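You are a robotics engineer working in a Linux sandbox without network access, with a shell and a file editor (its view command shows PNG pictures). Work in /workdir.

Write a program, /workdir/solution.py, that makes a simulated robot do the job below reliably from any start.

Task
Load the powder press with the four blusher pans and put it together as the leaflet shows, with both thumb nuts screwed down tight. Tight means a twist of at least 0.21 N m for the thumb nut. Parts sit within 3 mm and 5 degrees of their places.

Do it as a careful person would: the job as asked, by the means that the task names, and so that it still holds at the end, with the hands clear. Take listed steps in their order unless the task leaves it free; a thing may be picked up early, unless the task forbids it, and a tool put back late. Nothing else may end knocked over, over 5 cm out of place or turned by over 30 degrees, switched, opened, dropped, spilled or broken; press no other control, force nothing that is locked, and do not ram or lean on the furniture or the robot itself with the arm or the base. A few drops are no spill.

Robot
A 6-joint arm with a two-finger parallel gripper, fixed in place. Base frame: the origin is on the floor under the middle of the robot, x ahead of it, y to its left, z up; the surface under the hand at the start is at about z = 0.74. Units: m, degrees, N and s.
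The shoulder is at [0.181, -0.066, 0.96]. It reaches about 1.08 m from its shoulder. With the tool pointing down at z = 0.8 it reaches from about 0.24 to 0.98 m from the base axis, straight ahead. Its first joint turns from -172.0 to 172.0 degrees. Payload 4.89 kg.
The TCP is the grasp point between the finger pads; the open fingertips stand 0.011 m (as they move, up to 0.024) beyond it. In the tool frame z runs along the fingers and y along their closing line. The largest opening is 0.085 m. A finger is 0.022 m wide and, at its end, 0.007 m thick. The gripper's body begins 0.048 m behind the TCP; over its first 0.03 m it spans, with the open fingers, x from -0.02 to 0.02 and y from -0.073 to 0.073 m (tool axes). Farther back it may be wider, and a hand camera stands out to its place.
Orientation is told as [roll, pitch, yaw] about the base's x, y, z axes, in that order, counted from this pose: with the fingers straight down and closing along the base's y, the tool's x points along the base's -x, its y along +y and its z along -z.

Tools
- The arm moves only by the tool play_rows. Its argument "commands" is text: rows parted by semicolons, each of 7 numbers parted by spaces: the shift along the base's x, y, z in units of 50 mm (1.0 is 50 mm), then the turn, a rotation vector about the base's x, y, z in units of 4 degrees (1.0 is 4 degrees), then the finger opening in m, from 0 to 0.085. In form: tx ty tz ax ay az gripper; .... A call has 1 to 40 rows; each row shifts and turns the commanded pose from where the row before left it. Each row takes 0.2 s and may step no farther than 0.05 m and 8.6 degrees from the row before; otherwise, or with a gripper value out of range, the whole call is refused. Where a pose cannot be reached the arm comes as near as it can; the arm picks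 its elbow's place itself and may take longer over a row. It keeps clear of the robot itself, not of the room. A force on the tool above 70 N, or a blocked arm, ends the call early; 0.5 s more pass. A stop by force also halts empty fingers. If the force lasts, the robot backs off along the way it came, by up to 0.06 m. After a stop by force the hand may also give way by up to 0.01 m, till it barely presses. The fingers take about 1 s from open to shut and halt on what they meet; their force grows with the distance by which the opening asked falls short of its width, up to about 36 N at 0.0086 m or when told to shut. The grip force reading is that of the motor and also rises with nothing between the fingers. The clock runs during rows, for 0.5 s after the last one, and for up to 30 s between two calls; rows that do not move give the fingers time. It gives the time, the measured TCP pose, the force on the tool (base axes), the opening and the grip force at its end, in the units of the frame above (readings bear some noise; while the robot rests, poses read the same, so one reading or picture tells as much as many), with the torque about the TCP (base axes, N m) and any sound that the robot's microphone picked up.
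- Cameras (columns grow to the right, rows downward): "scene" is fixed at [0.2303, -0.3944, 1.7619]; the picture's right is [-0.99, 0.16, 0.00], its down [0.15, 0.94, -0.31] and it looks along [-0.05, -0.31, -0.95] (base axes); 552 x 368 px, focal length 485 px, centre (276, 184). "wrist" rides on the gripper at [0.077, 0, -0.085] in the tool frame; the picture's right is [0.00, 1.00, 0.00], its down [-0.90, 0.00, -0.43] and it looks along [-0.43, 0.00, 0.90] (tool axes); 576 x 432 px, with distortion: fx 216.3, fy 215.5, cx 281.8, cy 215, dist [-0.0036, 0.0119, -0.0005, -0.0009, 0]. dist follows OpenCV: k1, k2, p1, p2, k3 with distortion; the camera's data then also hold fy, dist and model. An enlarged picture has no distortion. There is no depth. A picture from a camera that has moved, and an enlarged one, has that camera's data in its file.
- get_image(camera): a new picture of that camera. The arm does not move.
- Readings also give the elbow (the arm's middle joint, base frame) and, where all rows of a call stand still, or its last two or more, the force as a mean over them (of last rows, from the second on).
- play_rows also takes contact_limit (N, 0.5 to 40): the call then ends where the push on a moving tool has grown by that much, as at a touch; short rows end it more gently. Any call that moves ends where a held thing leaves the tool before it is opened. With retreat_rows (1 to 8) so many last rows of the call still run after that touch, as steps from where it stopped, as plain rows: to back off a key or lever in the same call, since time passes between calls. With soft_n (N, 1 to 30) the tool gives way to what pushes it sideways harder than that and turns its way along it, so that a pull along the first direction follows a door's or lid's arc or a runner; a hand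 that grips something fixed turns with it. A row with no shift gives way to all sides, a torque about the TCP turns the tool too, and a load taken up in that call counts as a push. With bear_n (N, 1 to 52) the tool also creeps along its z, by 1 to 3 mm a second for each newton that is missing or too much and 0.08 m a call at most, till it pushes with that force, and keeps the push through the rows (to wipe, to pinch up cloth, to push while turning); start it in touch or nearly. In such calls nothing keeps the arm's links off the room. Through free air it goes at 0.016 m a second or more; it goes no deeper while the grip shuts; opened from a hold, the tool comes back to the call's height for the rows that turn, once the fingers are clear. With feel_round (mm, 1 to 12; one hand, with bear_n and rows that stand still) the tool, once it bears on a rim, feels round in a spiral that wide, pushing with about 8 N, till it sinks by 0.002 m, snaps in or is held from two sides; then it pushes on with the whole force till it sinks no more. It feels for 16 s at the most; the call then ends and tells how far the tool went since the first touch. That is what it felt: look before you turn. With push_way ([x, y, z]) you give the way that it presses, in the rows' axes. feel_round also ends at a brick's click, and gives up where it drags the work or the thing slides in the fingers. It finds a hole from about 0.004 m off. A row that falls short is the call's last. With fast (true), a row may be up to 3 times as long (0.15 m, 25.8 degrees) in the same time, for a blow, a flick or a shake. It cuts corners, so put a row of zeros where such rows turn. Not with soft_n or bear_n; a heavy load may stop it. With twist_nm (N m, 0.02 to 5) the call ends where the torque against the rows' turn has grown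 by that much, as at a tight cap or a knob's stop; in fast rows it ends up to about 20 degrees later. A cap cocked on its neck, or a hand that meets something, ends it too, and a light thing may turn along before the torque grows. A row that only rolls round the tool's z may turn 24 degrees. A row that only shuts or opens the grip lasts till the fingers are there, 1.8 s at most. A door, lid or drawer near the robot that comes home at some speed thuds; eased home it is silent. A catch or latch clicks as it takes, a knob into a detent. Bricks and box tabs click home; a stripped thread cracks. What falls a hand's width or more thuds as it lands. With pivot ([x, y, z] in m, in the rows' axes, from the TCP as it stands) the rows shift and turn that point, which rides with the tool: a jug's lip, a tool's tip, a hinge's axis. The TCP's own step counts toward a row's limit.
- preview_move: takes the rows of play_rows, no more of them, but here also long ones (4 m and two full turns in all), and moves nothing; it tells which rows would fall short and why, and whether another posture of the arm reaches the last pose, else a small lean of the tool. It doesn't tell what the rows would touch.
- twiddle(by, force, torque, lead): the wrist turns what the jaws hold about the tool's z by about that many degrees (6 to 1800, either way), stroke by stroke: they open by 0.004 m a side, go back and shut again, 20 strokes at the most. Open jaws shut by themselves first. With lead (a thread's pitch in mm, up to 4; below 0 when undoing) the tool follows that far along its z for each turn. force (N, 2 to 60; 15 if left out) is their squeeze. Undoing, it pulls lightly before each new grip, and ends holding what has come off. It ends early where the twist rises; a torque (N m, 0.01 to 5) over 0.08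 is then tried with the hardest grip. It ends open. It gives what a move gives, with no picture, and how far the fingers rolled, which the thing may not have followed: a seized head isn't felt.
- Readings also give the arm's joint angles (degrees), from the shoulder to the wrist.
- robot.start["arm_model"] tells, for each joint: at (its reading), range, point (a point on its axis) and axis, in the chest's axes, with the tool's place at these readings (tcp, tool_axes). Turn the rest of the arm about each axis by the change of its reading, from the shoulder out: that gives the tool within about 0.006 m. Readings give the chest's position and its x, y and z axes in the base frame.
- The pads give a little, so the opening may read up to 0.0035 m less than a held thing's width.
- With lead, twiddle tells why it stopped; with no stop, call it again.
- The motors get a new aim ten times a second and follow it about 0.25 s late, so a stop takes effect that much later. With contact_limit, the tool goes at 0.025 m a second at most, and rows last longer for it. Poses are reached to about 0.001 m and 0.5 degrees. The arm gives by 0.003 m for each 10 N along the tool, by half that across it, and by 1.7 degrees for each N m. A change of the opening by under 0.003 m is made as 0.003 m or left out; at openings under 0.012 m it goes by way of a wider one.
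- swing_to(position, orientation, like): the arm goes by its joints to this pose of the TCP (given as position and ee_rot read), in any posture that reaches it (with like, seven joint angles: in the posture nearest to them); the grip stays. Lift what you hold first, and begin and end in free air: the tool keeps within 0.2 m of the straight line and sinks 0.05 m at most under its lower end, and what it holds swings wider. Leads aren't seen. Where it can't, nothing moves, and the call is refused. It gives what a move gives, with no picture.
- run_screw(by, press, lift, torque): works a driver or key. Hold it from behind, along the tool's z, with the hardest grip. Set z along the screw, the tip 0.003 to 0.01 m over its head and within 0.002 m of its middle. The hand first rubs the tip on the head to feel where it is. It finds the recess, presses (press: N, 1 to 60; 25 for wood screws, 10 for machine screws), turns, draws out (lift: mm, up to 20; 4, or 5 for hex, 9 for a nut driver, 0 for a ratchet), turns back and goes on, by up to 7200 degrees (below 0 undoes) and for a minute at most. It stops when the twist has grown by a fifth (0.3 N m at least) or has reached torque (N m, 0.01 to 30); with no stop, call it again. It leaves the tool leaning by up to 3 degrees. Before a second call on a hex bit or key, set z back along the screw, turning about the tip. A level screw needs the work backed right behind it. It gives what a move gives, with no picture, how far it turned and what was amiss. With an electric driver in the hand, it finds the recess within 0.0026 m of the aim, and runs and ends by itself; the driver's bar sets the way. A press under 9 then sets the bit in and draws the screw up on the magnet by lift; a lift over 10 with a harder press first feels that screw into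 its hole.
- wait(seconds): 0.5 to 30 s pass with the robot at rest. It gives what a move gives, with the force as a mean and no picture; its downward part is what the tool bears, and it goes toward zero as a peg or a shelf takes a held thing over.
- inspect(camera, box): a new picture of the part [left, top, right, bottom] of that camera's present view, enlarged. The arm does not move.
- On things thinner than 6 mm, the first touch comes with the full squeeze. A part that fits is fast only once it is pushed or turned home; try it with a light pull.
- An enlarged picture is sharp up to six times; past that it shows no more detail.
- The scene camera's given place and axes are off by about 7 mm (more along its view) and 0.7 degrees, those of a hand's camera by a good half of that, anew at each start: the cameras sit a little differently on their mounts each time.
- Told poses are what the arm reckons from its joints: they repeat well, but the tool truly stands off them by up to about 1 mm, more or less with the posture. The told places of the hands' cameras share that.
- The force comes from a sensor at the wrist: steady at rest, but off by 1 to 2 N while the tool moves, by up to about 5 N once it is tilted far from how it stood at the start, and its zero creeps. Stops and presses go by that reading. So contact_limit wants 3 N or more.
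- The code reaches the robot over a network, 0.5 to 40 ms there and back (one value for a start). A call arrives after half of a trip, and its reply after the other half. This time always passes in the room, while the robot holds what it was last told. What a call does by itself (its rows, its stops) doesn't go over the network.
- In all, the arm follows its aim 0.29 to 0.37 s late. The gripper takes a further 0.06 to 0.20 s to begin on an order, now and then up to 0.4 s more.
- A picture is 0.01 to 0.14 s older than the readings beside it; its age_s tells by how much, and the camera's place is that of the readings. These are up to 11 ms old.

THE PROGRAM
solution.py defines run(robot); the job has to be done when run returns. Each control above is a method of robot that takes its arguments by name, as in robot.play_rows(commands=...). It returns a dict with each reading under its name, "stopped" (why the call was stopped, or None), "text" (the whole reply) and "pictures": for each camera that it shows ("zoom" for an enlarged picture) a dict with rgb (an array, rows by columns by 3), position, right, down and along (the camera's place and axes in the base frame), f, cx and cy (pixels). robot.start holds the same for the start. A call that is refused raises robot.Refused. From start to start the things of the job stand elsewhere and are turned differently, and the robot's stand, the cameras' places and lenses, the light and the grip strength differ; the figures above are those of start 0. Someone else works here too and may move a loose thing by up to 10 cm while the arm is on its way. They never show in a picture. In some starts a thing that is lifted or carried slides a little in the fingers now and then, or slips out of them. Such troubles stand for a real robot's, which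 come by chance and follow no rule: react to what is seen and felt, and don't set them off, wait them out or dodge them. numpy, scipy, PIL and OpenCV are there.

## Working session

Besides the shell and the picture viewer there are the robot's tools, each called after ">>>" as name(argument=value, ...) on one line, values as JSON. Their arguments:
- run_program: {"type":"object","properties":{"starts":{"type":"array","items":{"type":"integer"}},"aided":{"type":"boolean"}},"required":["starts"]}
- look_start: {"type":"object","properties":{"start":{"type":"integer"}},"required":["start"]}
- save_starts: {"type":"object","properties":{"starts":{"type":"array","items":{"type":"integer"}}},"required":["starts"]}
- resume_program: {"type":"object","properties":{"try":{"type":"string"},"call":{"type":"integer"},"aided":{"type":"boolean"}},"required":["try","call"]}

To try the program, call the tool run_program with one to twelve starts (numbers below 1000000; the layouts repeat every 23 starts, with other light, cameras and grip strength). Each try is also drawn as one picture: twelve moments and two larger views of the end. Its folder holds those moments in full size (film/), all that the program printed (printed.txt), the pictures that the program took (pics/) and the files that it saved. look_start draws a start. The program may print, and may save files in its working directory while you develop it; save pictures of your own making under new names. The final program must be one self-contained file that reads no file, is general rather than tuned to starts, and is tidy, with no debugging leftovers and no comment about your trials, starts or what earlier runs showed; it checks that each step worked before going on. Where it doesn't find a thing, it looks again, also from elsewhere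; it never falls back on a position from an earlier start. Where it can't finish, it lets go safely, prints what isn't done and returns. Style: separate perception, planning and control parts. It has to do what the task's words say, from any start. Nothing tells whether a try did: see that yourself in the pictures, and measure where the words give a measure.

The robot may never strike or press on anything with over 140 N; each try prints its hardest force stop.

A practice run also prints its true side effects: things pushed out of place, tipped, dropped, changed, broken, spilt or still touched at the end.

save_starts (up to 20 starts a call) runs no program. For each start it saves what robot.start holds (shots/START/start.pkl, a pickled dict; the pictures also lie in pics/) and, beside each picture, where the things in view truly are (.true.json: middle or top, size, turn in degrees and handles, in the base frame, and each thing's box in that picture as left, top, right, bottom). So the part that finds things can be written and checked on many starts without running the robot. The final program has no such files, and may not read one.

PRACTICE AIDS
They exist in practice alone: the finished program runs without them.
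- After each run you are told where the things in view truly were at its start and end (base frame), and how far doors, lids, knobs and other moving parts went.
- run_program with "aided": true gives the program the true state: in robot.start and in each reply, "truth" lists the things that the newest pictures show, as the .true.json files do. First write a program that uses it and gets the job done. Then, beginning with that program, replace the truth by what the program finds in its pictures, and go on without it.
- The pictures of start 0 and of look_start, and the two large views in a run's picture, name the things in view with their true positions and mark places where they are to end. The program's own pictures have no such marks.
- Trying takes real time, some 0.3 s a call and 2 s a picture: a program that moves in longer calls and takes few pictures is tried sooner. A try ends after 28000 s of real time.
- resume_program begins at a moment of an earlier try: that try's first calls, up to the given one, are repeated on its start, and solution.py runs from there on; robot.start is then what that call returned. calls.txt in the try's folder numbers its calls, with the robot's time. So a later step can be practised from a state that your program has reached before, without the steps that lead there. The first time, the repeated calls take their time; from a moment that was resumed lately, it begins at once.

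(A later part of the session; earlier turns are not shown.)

>>> run_program(starts=[0,7,34], aided=true)

```text
start 0: the program ran to its end; ended at 958 s after 1268 calls; force stops 0; side effects: none; picture: runs/012_start0/film.png
truly, at the start (base frame, m): press base middle [0.18, -0.707, 0.789], turned 180.0 degrees; nest plate middle [0.405, -0.807, 0.761], turned 180.0 degrees; guide plate middle [-0.045, -0.807, 0.765], turned 180.0 degrees; pressure bar middle [0.18, -0.842, 0.765], turned 180.0 degrees; blusher pan middle [0.48, -0.732, 0.764], turned 180.0 degrees; punch middle [0.075, -0.616, 0.764], turned 135.0 degrees; blusher pan middle [0.428, -0.732, 0.764], turned 180.0 degrees; punch middle [-0.136, -0.571, 0.755], turned -16.0 degrees; blusher pan middle [0.376, -0.732, 0.764], turned 180.0 degrees; punch middle [-0.016, -0.732, 0.764], turned 180.0 degrees; blusher pan middle [0.324, -0.732, 0.764], turned 180.0 degrees; punch middle [0.036, -0.732, 0.764], turned 180.0 degrees; stop sleeve middle [0.556, -0.801, 0.749], turned 76.0 degrees; thick washer middle [0.388, -0.657, 0.763], turned 180.0 degrees; stop sleeve middle [-0.003, -0.613, 0.759], turned 36.0 degrees; thick washer middle [-0.028, -0.657, 0.763], turned 180.0 degrees
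truly, at the end (base frame, m): press base middle [0.18, -0.707, 0.789], turned -180.0 degrees; nest plate middle [0.18, -0.707, 0.767], turned -180.0 degrees; guide plate middle [0.18, -0.707, 0.775], turned -180.0 degrees; pressure bar middle [0.18, -0.707, 0.807], turned -180.0 degrees; thick washer middle [0.092, -0.707, 0.815], turned -180.0 degrees; thick washer middle [0.267, -0.707, 0.815], turned -180.0 degrees; thumb nut middle [0.092, -0.707, 0.826], turned 81.0 degrees; thumb nut middle [0.268, -0.707, 0.826], turned -100.0 degrees; press kit board middle [0.18, -0.737, 0.752], turned 180.0 degrees; press leaflet middle [0.18, -0.979, 0.873], turned -180.0 degrees
done

start 7: the program ran to its end; ended at 855 s after 577 calls; force stops 0; side effects: none; picture: runs/012_start7/film.png
truly, at the start (base frame, m): press base middle [0.28, -0.757, 0.789], turned 180.0 degrees; nest plate middle [0.505, -0.857, 0.761], turned 180.0 degrees; guide plate middle [0.055, -0.857, 0.765], turned 180.0 degrees; pressure bar middle [0.28, -0.892, 0.765], turned 180.0 degrees; blusher pan middle [0.58, -0.782, 0.764], turned 180.0 degrees; punch middle [-0.087, -0.736, 0.755], turned 3.0 degrees; blusher pan middle [0.528, -0.782, 0.764], turned 180.0 degrees; punch middle [0.249, -0.668, 0.764], turned -105.0 degrees; blusher pan middle [0.476, -0.782, 0.764], turned 180.0 degrees; punch middle [0.073, -0.754, 0.764], turned 153.0 degrees; blusher pan middle [0.424, -0.782, 0.764], turned 180.0 degrees; punch middle [0.13, -0.767, 0.764], turned 97.0 degrees; stop sleeve middle [0.49, -0.586, 0.75], turned 152.0 degrees; thick washer middle [0.488, -0.707, 0.763], turned 180.0 degrees; stop sleeve middle [0.019, -0.783, 0.759], turned 87.0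 degrees; thick washer middle [0.072, -0.707, 0.763], turned 180.0 degrees
truly, at the end (base frame, m): press base middle [0.28, -0.757, 0.789], turned 180.0 degrees; guide plate middle [0.28, -0.757, 0.775], turned 180.0 degrees; pressure bar middle [0.28, -0.757, 0.807], turned 180.0 degrees; thick washer middle [0.367, -0.758, 0.815], turned -180.0 degrees; thumb nut middle [0.368, -0.757, 0.826], turned 158.0 degrees; thumb nut middle [0.192, -0.757, 0.826], turned 39.0 degrees; press kit board middle [0.28, -0.787, 0.752], turned 180.0 degrees; press leaflet middle [0.28, -1.037, 0.873], turned 180.0 degrees
done

start 34: the program ran to its end; ended at 1028 s after 730 calls; force stops 0; side effects: none; picture: runs/012_start34/film.png
truly, at the start (base frame, m): press base middle [0.204, -0.628, 0.788], turned 60.0 degrees; nest plate middle [0.455, -0.807, 0.761], turned 180.0 degrees; guide plate middle [0.005, -0.807, 0.765], turned 180.0 degrees; pressure bar middle [0.23, -0.842, 0.765], turned 180.0 degrees; blusher pan middle [0.53, -0.732, 0.764], turned 180.0 degrees; punch middle [-0.031, -0.655, 0.764], turned -123.0 degrees; blusher pan middle [0.478, -0.732, 0.764], turned -180.0 degrees; punch middle [0.01, -0.55, 0.755], turned -27.0 degrees; blusher pan middle [0.426, -0.732, 0.764], turned 180.0 degrees; punch middle [0.043, -0.698, 0.764], turned -78.0 degrees; blusher pan middle [0.374, -0.732, 0.764], turned 180.0 degrees; punch middle [0.086, -0.732, 0.764], turned -180.0 degrees; stop sleeve middle [0.365, -0.584, 0.749], turned 3.0 degrees; thick washer middle [0.438, -0.657, 0.763], turned 180.0 degrees; stop sleeve middle [0.09, -0.581, 0.749], turned -180.0 degrees; thick washer middle [0.022, -0.657, 0.763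], turned -180.0 degrees
truly, at the end (base frame, m): press base middle [0.221, -0.511, 0.78], turned 14.0 degrees; guide plate middle [0.221, -0.512, 0.766], turned -166.0 degrees; pressure bar middle [0.222, -0.512, 0.798], turned -165.0 degrees; thumb nut middle [0.307, -0.489, 0.817], turned -56.0 degrees; thumb nut middle [0.136, -0.533, 0.817], turned 156.0 degrees; press kit board middle [0.23, -0.737, 0.752], turned 180.0 degrees; press leaflet middle [0.23, -0.979, 0.873], turned -180.0 degrees
done
```

```bash
cd /workdir; cp -r src src_v1; cut -c1-210 runs/012_start34/log.txt | grep -v "survey" | sed 's/array//g; s/  */ /g' | head -150
```

```text
 0/ 1 board [ 238.98 -718.91 756.22] 0.5691185872517355
 35/ 50 mount [-5.34 -1.3 -0.39] plate [ 5.01 -806.92 764.96]
 35/ 50 board [ 230.7 -736.26 744.46] -0.08457947310038948 leaflet [ 0.52 -218. 130. ]
 68/ 53 refind press base (([ 204.37, -628.35, 756.62]), ([-0. , 0.02, 1. ]), 0.77)
 74/ 58 refind press base (([ 203.71, -629.43, 756.37]), ([0. , 0.03, 1. ]), 0.76)
 76/ 62 refind press base (([ 203.94, -628.88, 755.66]), ([0. , 0.03, 1. ]), 0.73)
 76/ 62 grip press base [ 203.94 -628.57 767.15] [60.57 1.34 -0.76] rest False
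 82/ 66 closed [0.36 0.57 0.05] 72.0
 83/ 69 in hand (([0.48, 0.07, 0.48]), ([-0.04, 0.3 , -0.01]), 0.75) 72.0
 88/ 73 in hand (([-0.58, 0.06, -0.39]), ([ 0.02, -0.55, -0.05]), 0.81) 72.0
 91/ 75 set down press base [ 221.66 -511.19 759.61] [14.88 0.06 -0.09] True [ 0.44 -0.21 -0.11]
 97/ 80 refind press base (([ 221.4 , -511.84, 748.02]), ([-0., -0., 1.]), 0.72)
 102/ 85 refind nest plate (([ 455.19, -807.06, 760.85]), ([ 0. , -0.01, 1. ]), 0.75)
 103/ 89 refind nest plate (([ 455.14, -807.01, 761.03]), ([ 0., -0., 1.]), 0.76)
 103/ 89 grip nest plate [ 455.14 -807.01 778.83] [0.11 0. 0. ] rest False
 112/ 95 closed [-0.04 0.11 -0.23] 52.0
 113/ 98 in hand (([-0.12, 0.13, 0.07]), ([ 0.07, 0.12, -0.05]), 0.69) 52.0
 116/ 102 in hand (([-0.06, -0.03, 0.21]), ([ 0. , 0.22, -0.05]), 0.67) 52.0
 122/ 104 insert nest plate touched True miss [-0.1 -0.02 0.94] early 1.1 [ 0.4 -0.1 -0.4]
 126/ 110 seat nest plate [ 0.15 -0.18 -0.39] 0.8 0.72 press [ 0.07 0.1 -0.33] 0.68
 134/ 115 refind blusher pan (([ 374.14, -732.08, 763.79]), ([-0., -0., 1.]), 0.9)
 135/ 119 refind blusher pan (([ 374.15, -732.06, 763.12]), ([0.01, 0. , 1. ]), 0.85)
 135/ 119 grip blusher pan [ 374.15 -732.06 784.75] [-165. 0. -0.] rest False
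 143/ 123 closed [-0.65 -0.24 -0.35] 26.0
 144/ 126 in hand (([-0.68, 0.08, 0.8 ]), ([ 0.01, -0.67, 0. ]), 0.68) 26.0
 146/ 129 in hand (([-0.17, -0. , 0.22]), ([ 0.01, -0.45, 0. ]), 0.67) 26.0
 146/ 130 press [-0.13 -0.49 0.18] -0.22 0.66
 149/ 132 insert blusher pan touched True miss [-0.48 -0.05 3.7 ] early 3.6 [ 0.1 -0.5 1.1]
 153/ 138 seat blusher pan [-0.44 -0.1 -0.13] 0.8 0.82 press [-0.1 0.27 0.41] 0.69
 160/ 145 refind blusher pan (([ 425.93, -732.14, 763.61]), ([ 0., -0., 1.]), 0.89)
 161/ 149 refind blusher pan (([ 425.95, -732.21, 762.96]), ([0.01, 0.01, 1. ]), 0.82)
 161/ 149 grip blusher pan [ 425.95 -732.21 784.59] [-165. -0. -0.] rest False
 172/ 157 closed [-0.25 0.11 -0.29] 26.0
 173/ 160 in hand (([-0.51, 0.07, 0.6 ]), ([-0. , -0.84, 0. ]), 0.67) 26.0
 175/ 163 in hand (([-0.1 , 0. , 0.14]), ([ 0.01, -0.21, 0. ]), 0.67) 26.0
 175/ 164 press [0.16 0.08 0.15] 0.08 0.76
 178/ 166 insert blusher pan touched True miss [ 0.34 -0.14 3.24] early 3.9 [0.2 0.1 0.9]
 182/ 172 seat blusher pan [-0.12 -0.07 -0.18] 1.1 0.81 press [-0.16 0.03 -0.17] 0.77
 192/ 179 refind blusher pan (([ 478.21, -732.02, 763.6 ]), ([ 0., -0., 1.]), 0.9)
 193/ 183 refind blusher pan (([ 478.15, -732.02, 763. ]), ([-0., -0., 1.]), 0.85)
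 193/ 183 grip blusher pan [ 478.15 -732.02 784.63] [15. 0. 0.] rest False
 200/ 187 closed [0.55 0.42 0.07] 26.0
 201/ 190 in hand (([-0.72, 0.09, 0.79]), ([-0. , -1.02, -0. ]), 0.59) 26.0
 206/ 195 in hand (([ 0.01, 0.01, -0.01]), ([-0. , -0.35, -0. ]), 0.59) 26.0
 206/ 196 press [-0.35 -0.19 0.17] -0.0 0.77
 208/ 198 insert blusher pan touched True miss [-0.39 0. 2.96] early 3.6 [ 0.1 -0.6 0.9]
 212/ 204 seat blusher pan [ 0.53 -0.26 -0.31] 0.8 0.79 press [ 0.46 0.08 -0.39] 0.75
 217/ 209 refind blusher pan (([ 530.1 , -732.25, 763.53]), ([ 0., -0., 1.]), 0.9)
 219/ 213 refind blusher pan (([ 530.04, -732.15, 763.11]), ([-0., -0., 1.]), 0.81)
 219/ 213 grip blusher pan [ 530.04 -732.15 784.74] [15. 0. 0.] rest False
 226/ 217 closed [ 0.56 -0.55 0.26] 26.0
 227/ 220 in hand (([-1.09, 0.04, 1.28]), ([-0.04, -0.37, -0. ]), 0.51) 26.0
 233/ 225 in hand (([ 0.14, 0.06, -0.15]), ([-0.02, -1.01, -0. ]), 0.72) 25.6
 233/ 226 press [ 0.26 -0. -0.07] 0.27 0.63
 237/ 228 insert blusher pan touched True miss [-0.32 -0.48 2.96] early 3.0 [0.8 0.3 0.4]
 241/ 234 seat blusher pan [ 0.1 -0.46 -0.16] 1.3 0.81 press [-0.09 -0.2 -0.07] 0.66
 247/ 240 refind guide plate (([ 5.3 , -807.13, 764.6 ]), ([-0. , -0.01, 1. ]), 0.64)
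 248/ 244 refind guide plate (([ 5.31, -807.13, 765.16]), ([0. , 0.01, 1. ]), 0.62)
 248/ 244 grip guide plate [ 5.31 -807.13 782.96] [ 0.09 -0. 0. ] rest False
 255/ 248 closed [ 0.49 -0.37 0.44] 52.0
 256/ 251 in hand (([ 0.22, 0.13, -0.05]), ([0.05, 0.19, 0.02]), 0.7) 52.0
 261/ 256 in hand (([-0. , -0.02, 0.04]), ([-0. , 0.12, -0.02]), 0.62) 52.0
 267/ 258 insert guide plate touched True miss [-0.04 0.01 -0.02] early 0.0 [-0.1 1.4 0.4]
 271/ 264 seat guide plate [ 0.1 -0.23 -0.09] 0.8 0.59 press [-0.06 0.47 0.05] 0.6
 279/ 290 refind punch (([ 10.23, -550.75, 755.55]), ([-0., 0., 1.]), 0.73)
 281/ 302 refind punch (([ 10.19, -550.6 , 755.05]), ([-0., 0., 1.]), 0.71)
 281/ 302 grip punch [ 11.81 -550.17 781.04] [-165. -4. -0.] rest False
 288/ 306 closed [ 0.59 -0.33 0.26] 24.400000000000002
 289/ 309 in hand (([-0.12, 0.07, -0. ]), ([-0.03, 0.3 , 0. ]), 0.66) 24.400000000000002
 293/ 314 in hand (([ 0.11, -0. , -0.12]), ([-0.04, 0.13, 0. ]), 0.7) 24.400000000000002
 293/ 315 press [-0.09 -0.46 0.38] 0.0 0.72
 296/ 317 insert punch touched True miss [-0.3 -0.23 8.57] early 0.0 [ 0.4 -0.4 -0.8]
 297/ 319 in hand (([-0.04, 0.01, -0.02]), ([-0.02, -0.27, 0. ]), 0.69) 24.400000000000002
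 300/ 321 insert punch touched True miss [ 0.59 -0.01 0.58] early 0.0 [ 0.7 -0.5 1. ]
 304/ 327 seat punch [ 0.56 -0.17 1.16] 0.5 0.69 press [0.16 0.16 0.03] 0.58
 308/ 332 refind punch (([ 43.04, -698.01, 764.28]), ([-0., 0., 1.]), 0.77)
 310/ 336 refind punch (([ 43.08, -698.15, 764.38]), ([-0., 0., 1.]), 0.73)
 310/ 336 grip punch [ 43.08 -698.15 790.43] [-165. 0. 0.] rest False
 317/ 340 closed [-0.38 -0.15 0.77] 24.400000000000002
 318/ 343 in hand (([-0.18, 0.08, 0.09]), ([ 0. , 0.32, -0. ]), 0.68) 24.400000000000002
 323/ 348 in hand (([ 0.03, -0. , 0.07]), ([-0.01, 0.18, 0. ]), 0.69) 24.400000000000002
 323/ 349 press [ 0.09 -0.29 0.09] 0.25 0.71
 326/ 351 insert punch touched True miss [-0.6 -0.35 0.67] early 0.0 [ 0.8 -0.8 -0.2]
 330/ 357 seat punch [-0.17 -0.15 1. ] 0.7 0.69 press [-0.2 0.21 -0.02] 0.56
 337/ 362 refind punch (([ 86.29, -732.02, 764.21]), ([-0., -0., 1.]), 0.8)
 339/ 366 refind punch (([ 86.13, -731.8 , 763.75]), ([ 0. , -0.01, 1. ]), 0.68)
 339/ 366 grip punch [ 86.13 -731.8 789.8 ] [15. -0. -0.] rest False
 346/ 370 closed [-0.03 0.9 0.2 ] 24.400000000000002
 347/ 373 in hand (([ 0.01, 0.08, -0.43]), ([-0.02, -0.03, 0. ]), 0.63) 24.400000000000002
 352/ 378 in hand (([ 0.23, -0.01, -0.3 ]), ([ 0.02, 0.24, -0. ]), 0.68) 24.400000000000002
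 352/ 379 press [-0.23 0.2 0.42] 0.12 0.71
 354/ 381 insert punch touched True miss [ 0.34 -0.58 0.55] early 0.0 [ 0.7 -0.5 0.7]
 359/ 387 seat punch [0.15 0.05 0.3 ] 0.3 0.69 press [ 0.11 -0.22 -0.22] 0.62
 365/ 394 refind punch (([ -31.02, -654.82, 764.07]), ([-0., 0., 1.]), 0.75)
 367/ 398 refind punch (([ -31.07, -654.77, 763.88]), ([ 0., -0., 1.]), 0.7)
 367/ 398 grip punch [ -31.07 -654.77 789.93] [15. -0. 0.] rest False
 374/ 402 closed [ 0.07 -0.13 0.37] 24.400000000000002
 375/ 405 in hand (([-0.28, 0.04, -0.35]), ([ 0.05, 0.06, -0. ]), 0.56) 24.400000000000002
 380/ 410 in hand (([ 0.25, 0.02, -0.28]), ([ 0. , 0.22, -0. ]), 0.62) 24.400000000000002
 380/ 411 press [ 0.11 -0.07 0.1 ] 0.16 0.66
 383/ 413 insert punch touched True miss [0.21 0.16 0.69] early 0.0 [ 0. -0.9 0.4]
 387/ 419 seat punch [-0.03 0.15 0.25] 0.2 0.68 press [ 0.26 -0.22 0.01] 0.63
 394/ 425 refind stop sleeve (([ 89.67, -579.94, 746.75]), ([-0.01, 1. , 0.01]), 0.74)
 396/ 429 refind stop sleeve (([ 89.69, -579.5 , 746.08]), ([-0.01, 1. , 0.01]), 0.75)
 396/ 429 grip stop sleeve [ 89.79 -597.12 765.13] [-89.67 50. 0. ] rest True
 403/ 433 closed [-0.19 -0.08 0.27] 17.2
 404/ 436 in hand (([ 0.18, 0.08, -0.77]), ([ 0.07, 0.38, -0.06]), 0.74) 17.2
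 411/ 441 in hand (([ 0.17, 0.07, -0.29]), ([ 0.01, -0.24, -0.01]), 0.78) 17.2
 414/ 443 set down stop sleeve [ 251.73 -662.31 776.02] [ 59.88 -40.23 0.03] True [ 0.57 -0.59 -0.22]
 426/ 450 refind stop sleeve (([ 260.92, -648.39, 758.72]), ([-0., 0., 1.]), 0.76)
 428/ 454 refind stop sleeve (([ 260.84, -648.19, 759.28]), ([-0. , -0.01, 1. ]), 0.8)
 428/ 454 grip stop sleeve [ 260.84 -648.19 781.58] [-165. 0. 0.] rest False
 435/ 458 closed [-0.24 -0.21 0.62] 18.0
 436/ 461 in hand (([-0.83, 0.1 , 1.18]), ([ 0.08, 0.86, -0. ]), 0.82) 18.0
 439/ 465 in hand (([-0.05, 0.01, 0.06]), ([ 0.04, 0.22, -0. ]), 0.77) 18.0
 439/ 466 press [ 0.14 -0.78 0.15] -1.49 0.57
 444/ 468 insert stop sleeve touched False miss [-0.46 -0.58 -1.83] early 0.0 [-2. 0. 1.7]
 448/ 474 seat stop sleeve [ 0.17 0.04 -0.49] 0.4 0.74 press [ 0.44 0.15 -0.32] 0.6
 453/ 479 refind stop sleeve (([ 358.05, -588.66, 748.86]), ([1. , 0.05, 0.01]), 0.36)
 455/ 483 refind stop sleeve (([ 364.97, -584.23, 748.23]), ([-0.05, 1. , -0.01]), 0.63)
 456/ 487 refind stop sleeve (([ 364.81, -584.03, 748.68]), ([-0.05, 1. , -0. ]), 0.65)
 456/ 487 grip stop sleeve [ 364.19 -572.31 768.89] [-86.97 -24. -0. ] rest True
 464/ 491 closed [-0.19 0.31 0.01] 17.2
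 465/ 494 in hand (([-0.57, 0.04, 0.52]), ([-0.01, -0.46, -0.02]), 0.75) 17.2
 471/ 499 in hand (([-0.1 , 0.01, 0.13]), ([-0.02, 0.09, -0.04]), 0.86) 17.2
 474/ 501 set down stop sleeve [ 240.2 -646.18 771.76] [-179.62 66.37 0.5 ] True [ 0.7 -0.42 -0.86]
 485/ 508 refind stop sleeve (([ 261.35, -646.48, 758.86]), ([-0., 0., 1.]), 0.76)
 487/ 512 refind stop sleeve (([ 261.19, -646.27, 758.8 ]), ([ 0.01, -0.01, 1. ]), 0.82)
 487/ 512 grip stop sleeve [ 261.19 -646.27 781.1 ] [15. -0. -0.] rest False
 494/ 516 closed [-0.29 -0.03 -0.4 ] 18.0
 495/ 519 in hand (([-0.63, 0.09, 0.89]), ([ 0.08, 0.85, -0. ]), 0.81) 18.0
 498/ 523 in hand (([-0.14, 0.02, 0.23]), ([ 0.02, 0.2 , -0. ]), 0.8) 18.0
 498/ 524 press [-0.77 0.58 -0.19] 1.43 0.61
 503/ 526 insert stop sleeve touched False miss [ 0.09 0.22 -2.14] early 0.0 [1.2 0.5 3.1]
 507/ 532 seat stop sleeve [-0.67 -0. 0.34] 0.9 0.77 press [ 0.04 -0.02 -0.13] 0.6
 512/ 537 refind pressure bar (([ 229.5 , -841.94, 766.07]), ([-0.01, -0.01, 1. ]), 0.71)
 513/ 541 refind pressure bar (([ 230.12, -842. , 766.41]), ([0.01, 0. , 1. ]), 0.67)
 513/ 541 grip pressure bar [ 230.12 -842. 787.41] [ 0.1 -0. 0. ] rest False
 521/ 545 closed [ 0.08 -0.1 -0.51] 26.0
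 522/ 548 in hand (([-0.08, 0.07, 2.06]), ([0.02, 0.61, 0.05]), 0.79) 26.0
 524/ 550 TROUBLE the part slipped out
 558/ 576 refind pressure bar (([ 227.32, -750.2 , 755.95]), ([-0.01, -0.01, 1. ]), 0.69)
 559/ 580 refind pressure bar (([ 228.18, -749.96, 756.34]), ([0.02, 0. , 1. ]), 0.69)
 559/ 580 grip pressure bar [ 228.18 -749.96 777.34] [4.52 0. 0. ] rest False
 566/ 584 closed [-0.68 -0.14 -0.14] 26.0
 567/ 587 in hand (([0.17, 0.08, 1.87]), ([0.03, 0.82, 0.02]), 0.81) 26.0
 570/ 591 in hand (([0.13, 0.09, 1.26]), ([ 0.02, 0.52, -0.04]), 0.75) 26.0
 570/ 592 press [ 0.01 1.09 -0.08] -0.25 0.77
 574/ 594 insert pressure bar touched False miss [ 0.26 -0.44 -1.91] early 0.0 [0.7 0.1 1.8]
 579/ 600 seat pressure bar [ 0.01 -0.05 1.39] 1.0 0.72 press [-0.17 -0.41 -0.06] 0.7
```

View /workdir/runs/012_start34/film.png

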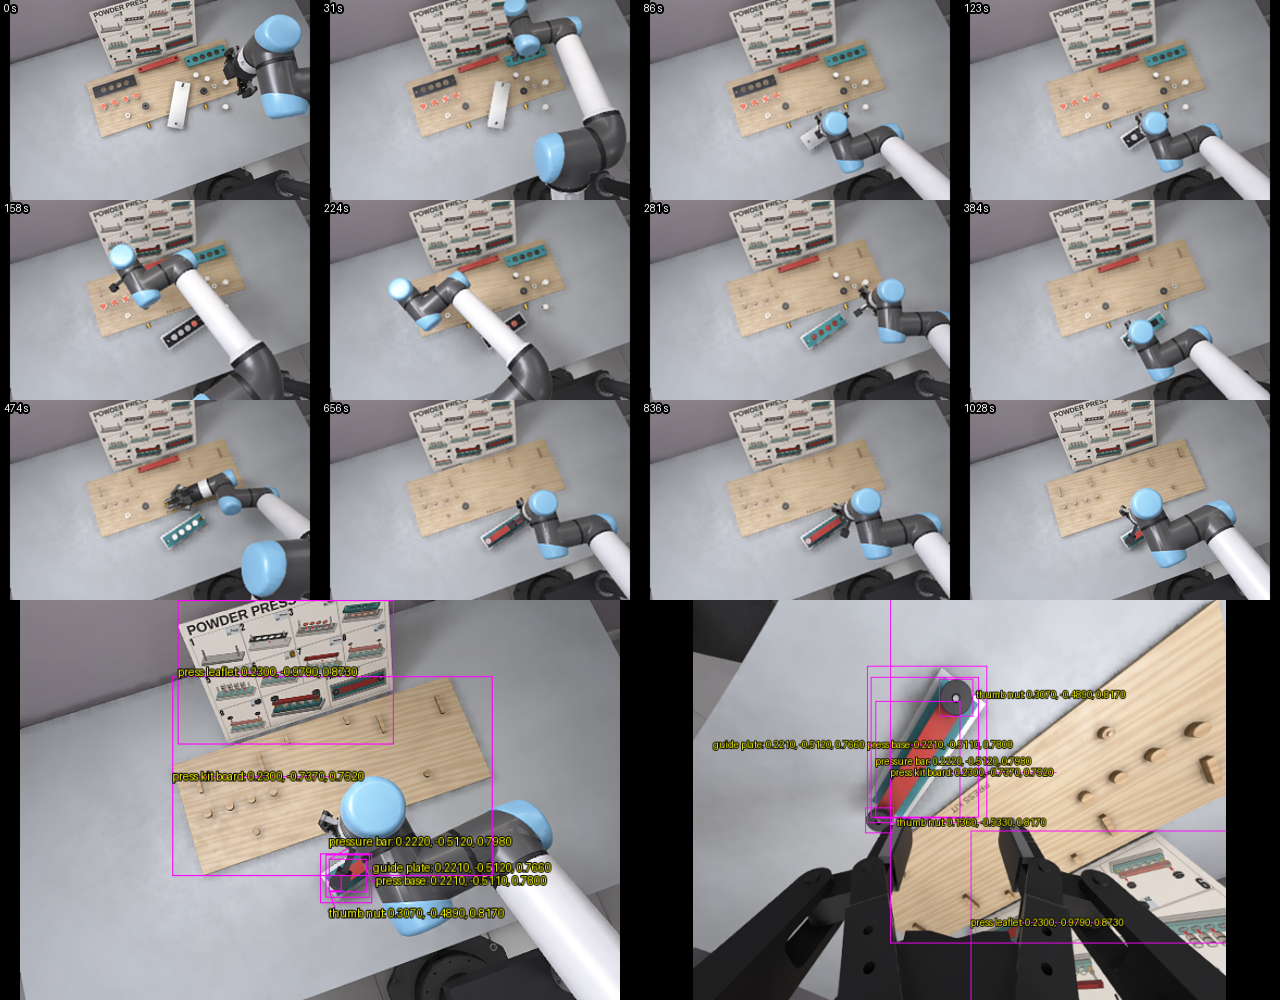

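```bash
cd /workdir; ls; ls runs | tail -20; wc -l src/*.py; for s in 0 7 34; do echo == $s; tail -n 60 runs/012_start$s/log.txt | cut -c1-220; done
```

```text
__pycache__
an1.py
an2.py
an3.py
an4.py
an5.py
build.sh
dev0.py
devkit.py
drv1.py
drv2.py
dv.py
exp.py
lib0.py
mont.py
pics
runs
shots
show.py
solution.py
src
src_v1
start0
t1.py
t2.py
t3.py
t4.py
t5.py
t6.py
t7.py
tmp
x0.npy
003_start0
004_start0
005_start0
006_start0
007_start0
008_start0
009_start0
010_start0
010_start7
011_start24
011_start26
011_start27
011_start28
011_start29
011_start31
011_start32
011_start34
012_start0
012_start34
012_start7
  352 src/a_model.py
  354 src/b_vision.py
  231 src/c_plan.py
  113 src/d_arm.py
  414 src/e_job.py
 1464 total
== 0
 470/1087 closed [-0.24  0.49  0.15] 17.3
 471/1090 in hand (array([-1.1 , -0.1 ,  1.38]), array([-0.01,  0.34, -0.  ]), 0.7) 17.3
 473/1094 in hand (array([-0.15, -0.  ,  0.2 ]), array([-0.05,  0.06,  0.  ]), 0.75) 17.3
 473/1095 press [-0.24  1.55  0.21] 0.61 0.62
 478/1097 insert stop sleeve touched True miss [ 0.54  0.02 -1.48] early 0.0 [ 0.7 -0.3  0.3]
 482/1103 seat stop sleeve [-0.3   0.03  0.14] 0.3 0.77 press [ 0.08 -0.25  0.13] 0.71
 486/1108 refind pressure bar (array([ 179.59, -841.77,  765.6 ]), array([-0.  , -0.01,  1.  ]), 0.73)
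 487/1112 refind pressure bar (array([ 180.  , -842.  ,  765.91]), array([0.01, 0.  , 1.  ]), 0.74)
 487/1112 grip pressure bar [ 180.   -842.    786.91] [-0.09  0.   -0.  ] rest False
 494/1116 closed [-0.3  -0.5  -0.61] 25.9
 495/1119 in hand (array([-0.04, -0.05,  2.01]), array([-0.01,  0.76,  0.03]), 0.78) 25.9
 498/1123 in hand (array([ 0.08, -0.03, -0.14]), array([-0.  ,  0.25,  0.03]), 0.73) 25.9
 498/1124 press [ 0.14  0.38 -0.64] -0.09 0.79
 502/1126 insert pressure bar touched False miss [ 0.42 -0.18 -0.71] early 0.0 [-0.7  0.5  4.1]
 506/1132 seat pressure bar [0.28 0.   0.78] 0.7 0.74 press [-0.16 -0.39  0.07] 0.78
 514/1137 refind thick washer (array([ 387.96, -656.96,  761.7 ]), array([-0.,  0.,  1.]), 0.87)
 516/1141 refind thick washer (array([ 387.97, -657.01,  762.35]), array([-0.02,  0.  ,  1.  ]), 0.83)
 516/1141 grip thick washer [ 387.97 -657.01  783.7 ] [180.   0.   0.] rest False
 522/1145 closed [-0.47 -0.09 -0.3 ] 22.1
 522/1148 in hand (array([-0.43, -0.07,  0.27]), array([-0.01,  0.33,  0.  ]), 0.8) 22.1
 527/1153 in hand (array([-0.01, -0.03, -0.01]), array([ 0.02, -0.21, -0.  ]), 0.79) 22.1
 527/1154 press [ 0.34 -0.21 -0.06] -0.19 0.62
 530/1156 insert thick washer touched False miss [ 0.07 -0.53  1.13] early 0.9 [0.1 0.9 4.6]
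 534/1162 seat thick washer [ 0.15 -0.13 -0.11] 0.8 0.75 press [-0.06 -0.02 -0.14] 0.65
 542/1167 refind thick washer (array([ -27.93, -657.16,  761.76]), array([ 0., -0.,  1.]), 0.89)
 543/1171 refind thick washer (array([ -27.94, -657.17,  762.57]), array([ 0.02, -0.  ,  1.  ]), 0.83)
 543/1171 grip thick washer [ -27.94 -657.17  783.92] [0. 0. 0.] rest False
 549/1175 closed [-0.16  0.37  0.38] 22.1
 550/1178 in hand (array([-0.54, -0.07,  0.46]), array([ 0.01,  0.21, -0.  ]), 0.82) 22.1
 556/1183 in hand (array([-0.09,  0.01,  0.11]), array([-0.01,  0.01,  0.  ]), 0.74) 22.1
 556/1184 press [-0.19  0.57  0.24] -0.06 0.71
 559/1186 insert thick washer touched False miss [-0.08 -0.5  -0.15] early 0.0 [0.1 1.1 4.9]
 564/1192 seat thick washer [-0.62 -0.18 -0.26] 1.1 0.7 press [-0.04 -0.12  0.05] 0.62
 572/1198 refind thumb nut (array([ 307.98, -635.22,  756.92]), array([-0.,  0.,  1.]), 0.86)
 573/1202 refind thumb nut (array([ 307.99, -635.13,  757.82]), array([-0.01,  0.  ,  1.  ]), 0.75)
 573/1202 grip thumb nut [ 307.99 -635.13  780.22] [180.  -0.  -0.] rest False
 580/1206 closed [-0.49 -0.17  0.28] 31.4
 581/1209 in hand (array([-0.33, -0.07,  0.76]), array([-0.05,  0.33, -0.  ]), 0.74) 31.4
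 584/1213 in hand (array([-0.06,  0.  ,  0.05]), array([-0.05, -0.27, -0.  ]), 0.73) 31.4
 584/1214 press [-0.05 -0.37 -0.27] 0.15 0.59
 587/1216 insert thumb nut touched True miss [-0.28 -0.5  11.26] early 7.3 [0.2 0.3 0.4]
 588/1218 in hand (array([-0.03, -0.  ,  0.04]), array([-0.02, -0.1 , -0.  ]), 0.73) 31.4
 590/1220 insert thumb nut touched True miss [-0.07  0.62  6.72] early 7.3 [ 0.  -0.3  0.6]
 656/1221 twist False 5.3 [0.34 0.16] [-179.9    0.5   -0.4]
 723/1223 twist False 2.0 [0.34 0.46] [-179.9   -0.2   -0.1]
 763/1225 twist True 0.5 [0.54 0.66] [-143.8   -0.2    0.2]
 767/1231 seat thumb nut [0.2  0.19 0.35] 0.7 0.64 press [ 0.15 -0.03  0.11] 0.67
 773/1236 refind thumb nut (array([  15.87, -683.93,  757.1 ]), array([ 0., -0.,  1.]), 0.86)
 774/1240 refind thumb nut (array([  15.86, -684.12,  757.89]), array([0.01, 0.01, 1.  ]), 0.72)
 774/1240 grip thumb nut [  15.86 -684.12  780.29] [0. 0. 0.] rest False
 781/1244 closed [ 0.14 -0.28  0.81] 31.7
 782/1247 in hand (array([-0.95, -0.07,  0.66]), array([ 0.  , -0.09, -0.  ]), 0.73) 31.7
 788/1252 in hand (array([ 0.02, -0.03,  0.05]), array([-0.01,  0.42,  0.  ]), 0.72) 31.7
 788/1253 press [-0.13  0.54 -0.09] -0.02 0.65
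 791/1255 insert thumb nut touched True miss [ 0.85 -0.03  6.7 ] early 7.3 [ 0.1 -0.1  0.7]
 847/1256 twist False 5.4 [0.62 0.12] [-179.7    0.1    0.3]
 913/1258 twist False 2.1 [-0.48 -0.08] [-179.8    0.3   -0.4]
 952/1260 twist True 1.7 [0.22 0.02] [-144.2   -0.4   -0.2]
 956/1266 seat thumb nut [-0.   -0.09 -0.12] 0.6 0.71 press [ 0.44  0.08 -0.26] 0.7
wall 1404.0844585895538 957.7
== 7
 375/ 396 refind stop sleeve (array([ 490.47, -586.46,  749.23]), array([ 0.01, -0.  ,  1.  ]), 0.8)
 375/ 396 grip stop sleeve [ 490.47 -586.46  771.53] [-0.  0.  0.] rest False
 382/ 400 closed [0.23 0.66 0.07] 18.0
 383/ 403 in hand (array([-0.91, -0.18,  1.19]), array([-0.09,  1.21,  0.  ]), 0.75) 18.0
 386/ 407 in hand (array([ 0.01, -0.02, -0.04]), array([-0.07, -0.48,  0.  ]), 0.78) 18.0
 386/ 408 press [-0.38 -0.95  0.59] 1.08 0.62
 391/ 410 insert stop sleeve touched False miss [ 1.02  0.34 -1.97] early 0.0 [ 2.9 -0.3  3. ]
 395/ 416 seat stop sleeve [-0.14  0.12 -0.55] 0.9 0.76 press [ 0.06 -0.01 -0.13] 0.6
 399/ 421 refind pressure bar (array([ 280.06, -892.22,  764.07]), array([-0.  , -0.01,  1.  ]), 0.75)
 400/ 425 refind pressure bar (array([ 280.29, -892.15,  764.3 ]), array([ 0.  , -0.01,  1.  ]), 0.73)
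 400/ 425 grip pressure bar [ 276.95 -892.15  785.07] [-0.11 -8.   -0.  ] rest False
 407/ 429 closed [ 0.35  0.35 -0.37] 25.9
 408/ 432 in hand (array([ 0.53, -0.14,  0.87]), array([-0.04,  0.38, -0.05]), 0.72) 25.9
 411/ 436 in hand (array([-0.13, -0.  , -0.27]), array([-0.  ,  0.13,  0.05]), 0.67) 25.9
 411/ 437 press [ 0.11  1.11 -0.54] -0.77 0.86
 415/ 439 insert pressure bar touched False miss [ 0.04 -0.   -0.82] early 0.0 [0.7 0.3 2.3]
 419/ 445 seat pressure bar [ 0.05 -0.08  0.43] 0.5 0.75 press [-0.4   0.06  0.21] 0.77
 427/ 450 refind thick washer (array([  72.22, -706.97,  761.58]), array([-0.,  0.,  1.]), 0.88)
 428/ 454 refind thick washer (array([  72.22, -706.86,  762.89]), array([-0.01, -0.01,  1.  ]), 0.7)
 428/ 454 grip thick washer [  72.22 -706.86  784.24] [180.  -0.  -0.] rest False
 436/ 460 closed [-0.22  0.66  0.26] 22.0
 437/ 463 in hand (array([-0.56, -0.19,  0.76]), array([-0.  ,  0.66,  0.  ]), 0.73) 22.0
 442/ 468 in hand (array([-0.17, -0.03,  0.23]), array([ 0.01,  0.04, -0.  ]), 0.77) 22.0
 442/ 469 press [ 0.41 -0.07 -0.06] -0.1 0.68
 446/ 471 insert thick washer touched False miss [-0.22 -0.05 -0.24] early 0.0 [0.3 1.2 5.4]
 451/ 477 seat thick washer [ 0.14 -0.09  0.02] 2.2 0.7 press [ 0.18  0.16 -0.03] 0.7
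 459/ 482 refind thick washer (array([ 487.96, -707.06,  761.68]), array([0., 0., 1.]), 0.9)
 461/ 486 refind thick washer (array([ 487.94, -707.16,  762.99]), array([0.03, 0.  , 1.  ]), 0.8)
 461/ 486 grip thick washer [ 487.94 -707.16  784.34] [-0.  0. -0.] rest False
 468/ 490 closed [ 0.26 -0.64  0.26] 22.0
 469/ 493 in hand (array([-0.43, -0.17,  0.78]), array([-0.01,  0.67,  0.  ]), 0.76) 22.0
 472/ 498 in hand (array([-0.21, -0.02,  0.33]), array([ 0.01, -0.15, -0.  ]), 0.8) 22.0
 472/ 499 press [-0.16 -0.28  0.03] 0.1 0.65
 475/ 501 insert thick washer touched False miss [ 0.22 -0.51 -0.56] early 0.0 [0.3 1.8 5.5]
 479/ 507 seat thick washer [-0.49 -0.45  0.31] 1.6 0.72 press [-0.33  0.28 -0.03] 0.57
 488/ 512 refind thumb nut (array([ 318.03, -680.86,  756.75]), array([-0.  ,  0.01,  1.  ]), 0.86)
 490/ 516 refind thumb nut (array([ 318.13, -680.84,  757.71]), array([-0.01,  0.01,  1.  ]), 0.71)
 490/ 516 grip thumb nut [ 318.13 -680.84  780.11] [120.   0.   0.] rest False
 496/ 520 closed [-0.53 -0.76  0.89] 32.0
 498/ 523 in hand (array([-0.52, -0.19,  0.85]), array([-0.06,  0.29, -0.  ]), 0.74) 32.0
 501/ 527 in hand (array([ 0.05, -0.01, -0.08]), array([ 0.01,  0.21, -0.  ]), 0.75) 32.0
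 501/ 528 press [ 0.24 -0.23 -0.14] 0.04 0.65
 504/ 530 insert thumb nut touched True miss [-0.65  0.16  6.77] early 7.3 [0.7 0.1 1.6]
 567/ 531 twist False 5.1 [ 0.92 -0.41] [179.8   0.   -1.1]
 630/ 533 twist False 2.4 [ 0.22 -0.01] [179.3  -0.7  -0.1]
 669/ 535 twist True 1.4 [-0.18 -0.21] [-157.    -0.7   -0.2]
 672/ 541 seat thumb nut [0.13 0.02 0.14] 0.8 0.68 press [ 0.09 -0.06 -0.11] 0.71
 679/ 546 refind thumb nut (array([ 434.99, -702.17,  756.83]), array([-0.  ,  0.01,  1.  ]), 0.85)
 680/ 550 refind thumb nut (array([ 434.94, -702.33,  757.93]), array([0.02, 0.  , 1.  ]), 0.68)
 680/ 550 grip thumb nut [ 434.94 -702.33  780.33] [-0. -0. -0.] rest False
 687/ 554 closed [-0.04  0.13 -0.03] 32.0
 688/ 557 in hand (array([-0.53, -0.17,  0.9 ]), array([-0.02,  0.41,  0.  ]), 0.74) 32.0
 691/ 561 in hand (array([-0.02, -0.02, -0.  ]), array([-0.01, -0.09,  0.  ]), 0.76) 32.0
 691/ 562 press [-0.16  0.31  0.01] -0.13 0.58
 693/ 564 insert thumb nut touched True miss [0.7  0.4  6.96] early 7.3 [ 0.4  0.1 -1.1]
 747/ 565 twist False 5.7 [0.69 0.61] [179.6   0.6   0.6]
 811/ 567 twist False 2.9 [0.39 0.51] [179.2  -0.6   0.3]
 849/ 569 twist True 2.3 [0.09 0.41] [-159.6    0.4    0.2]
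 853/ 575 seat thumb nut [ 0.13  0.15 -0.05] 0.9 0.7 press [0.14 0.16 0.03] 0.6
wall 1199.8751888275146 855.4
== 34
 507/ 532 seat stop sleeve [-0.67 -0.    0.34] 0.9 0.77 press [ 0.04 -0.02 -0.13] 0.6
 512/ 537 refind pressure bar (array([ 229.5 , -841.94,  766.07]), array([-0.01, -0.01,  1.  ]), 0.71)
 513/ 541 refind pressure bar (array([ 230.12, -842.  ,  766.41]), array([0.01, 0.  , 1.  ]), 0.67)
 513/ 541 grip pressure bar [ 230.12 -842.    787.41] [ 0.1 -0.   0. ] rest False
 521/ 545 closed [ 0.08 -0.1  -0.51] 26.0
 522/ 548 in hand (array([-0.08,  0.07,  2.06]), array([0.02, 0.61, 0.05]), 0.79) 26.0
 524/ 550 TROUBLE the part slipped out
 532/ 571 survey [(' base', [-9.0, 224.0, 4.0], 0.0), ('e bar', [-2.0, -14.0, 10.0], 0.78), ('asher', [208.0, 80.0, 19.0], 0.74), ('asher', [-209.0, 79.0, 18.0], 0.7), ('b nut', [-156.0, 84.0, 13.0], 0.72), ('b nut', [12
 558/ 576 refind pressure bar (array([ 227.32, -750.2 ,  755.95]), array([-0.01, -0.01,  1.  ]), 0.69)
 559/ 580 refind pressure bar (array([ 228.18, -749.96,  756.34]), array([0.02, 0.  , 1.  ]), 0.69)
 559/ 580 grip pressure bar [ 228.18 -749.96  777.34] [4.52 0.   0.  ] rest False
 566/ 584 closed [-0.68 -0.14 -0.14] 26.0
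 567/ 587 in hand (array([0.17, 0.08, 1.87]), array([0.03, 0.82, 0.02]), 0.81) 26.0
 570/ 591 in hand (array([0.13, 0.09, 1.26]), array([ 0.02,  0.52, -0.04]), 0.75) 26.0
 570/ 592 press [ 0.01  1.09 -0.08] -0.25 0.77
 574/ 594 insert pressure bar touched False miss [ 0.26 -0.44 -1.91] early 0.0 [0.7 0.1 1.8]
 579/ 600 seat pressure bar [ 0.01 -0.05  1.39] 1.0 0.72 press [-0.17 -0.41 -0.06] 0.7
 587/ 605 refind thick washer (array([  21.96, -657.13,  762.17]), array([0., 0., 1.]), 0.89)
 588/ 609 refind thick washer (array([  21.94, -657.16,  762.89]), array([-0.02, -0.01,  1.  ]), 0.77)
 588/ 609 grip thick washer [  21.94 -657.16  784.24] [-165.   -0.   -0.] rest False
 595/ 613 closed [-0.44  0.46  0.16] 21.2
 596/ 616 in hand (array([-0.72,  0.08,  0.43]), array([ 0.01,  0.45, -0.  ]), 0.76) 21.2
 599/ 620 in hand (array([-0.01,  0.01, -0.05]), array([-0.01, -0.89,  0.  ]), 0.72) 21.2
 599/ 621 press [-0.01 -0.06 -0.25] 0.04 0.62
 602/ 623 insert thick washer touched True miss [-0.2   0.49  0.27] early 0.4 [ 0.3 -0.4  1.4]
 607/ 629 seat thick washer [ 0.2   0.33 -0.32] 1.7 0.67 press [ 0.16 -0.2   0.07] 0.59
 614/ 634 refind thick washer (array([ 438.07, -657.02,  762.03]), array([-0., -0.,  1.]), 0.87)
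 616/ 638 refind thick washer (array([ 438.11, -657.08,  762.69]), array([0.02, 0.01, 1.  ]), 0.81)
 616/ 638 grip thick washer [ 438.11 -657.08  784.04] [15. -0. -0.] rest False
 623/ 642 closed [ 0.19 -0.62 -0.44] 21.2
 624/ 645 in hand (array([-0.56,  0.08,  0.21]), array([-0.  ,  0.61,  0.  ]), 0.74) 21.2
 628/ 650 in hand (array([-0.03,  0.01,  0.04]), array([-0.01, -0.34,  0.  ]), 0.71) 21.2
 628/ 651 press [-0.15  0.06  0.25] 0.5 0.68
 631/ 653 insert thick washer touched True miss [ 0.47 -0.23  0.78] early 1.2 [ 0.6 -0.9  0.7]
 636/ 659 seat thick washer [-0.2  -0.11  0.13] 1.2 0.74 press [-0.01  0.02 -0.17] 0.69
 643/ 664 refind thumb nut (array([  75.  , -652.15,  757.36]), array([0., 0., 1.]), 0.89)
 645/ 668 refind thumb nut (array([  74.94, -652.1 ,  757.93]), array([-0., -0.,  1.]), 0.76)
 645/ 668 grip thumb nut [  74.94 -652.1   780.33] [-165.    0.   -0.] rest False
 652/ 672 closed [-0.14  0.4   0.37] 30.8
 653/ 675 in hand (array([-0.47,  0.09,  0.7 ]), array([ 0.02,  0.75, -0.  ]), 0.72) 30.8
 656/ 680 in hand (array([-0.06, -0.  ,  0.05]), array([-0.  , -0.31,  0.  ]), 0.72) 30.8
 656/ 681 press [ 0.07 -0.35 -0.06] -0.33 0.51
 659/ 683 insert thumb nut touched True miss [-0.72  0.36  6.36] early 7.3 [ 0.6 -0.3  1.1]
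 726/ 684 twist False 5.7 [0.12 0.12] [-164.9   -0.5   -0.6]
 793/ 686 twist False 3.8 [0.12 0.72] [-165.     0.     0.2]
 833/ 688 twist True 2.8 [-0.58  0.12] [-129.4   -0.3    0.3]
 837/ 694 seat thumb nut [-0.06  0.12 -0.17] 0.4 0.7 press [-0.1   0.4  -0.32] 0.63
 844/ 699 refind thumb nut (array([ 350.09, -671.89,  757.31]), array([-0.,  0.,  1.]), 0.89)
 845/ 703 refind thumb nut (array([ 350.12, -671.92,  757.77]), array([0., 0., 1.]), 0.79)
 845/ 703 grip thumb nut [ 350.12 -671.92  780.17] [15.  0.  0.] rest False
 852/ 707 closed [ 0.68 -0.28  0.33] 31.2
 854/ 710 in hand (array([-0.76,  0.07,  0.23]), array([ 0.13,  0.25, -0.  ]), 0.73) 31.2
 856/ 714 in hand (array([-0.03,  0.03,  0.07]), array([ 0.02, -0.2 , -0.  ]), 0.73) 31.2
 856/ 715 press [0.2  0.29 0.26] 0.22 0.68
 859/ 717 insert thumb nut touched True miss [0.39 0.34 6.8 ] early 7.3 [ 1.2 -0.7  0.9]
 915/ 718 twist False 5.0 [-0.3   0.16] [-165.1    0.6    0.9]
 981/ 720 twist False 2.4 [-0.3   0.06] [-165.1    0.8    0.3]
1022/ 722 twist True 1.1 [-0.1  -0.14] [-130.9    0.5   -0.2]
1026/ 728 seat thumb nut [-0.19  0.21 -0.22] 1.4 0.69 press [ 0.02 -0.36 -0.  ] 0.56
wall 1343.9758961200714 1027.9
```

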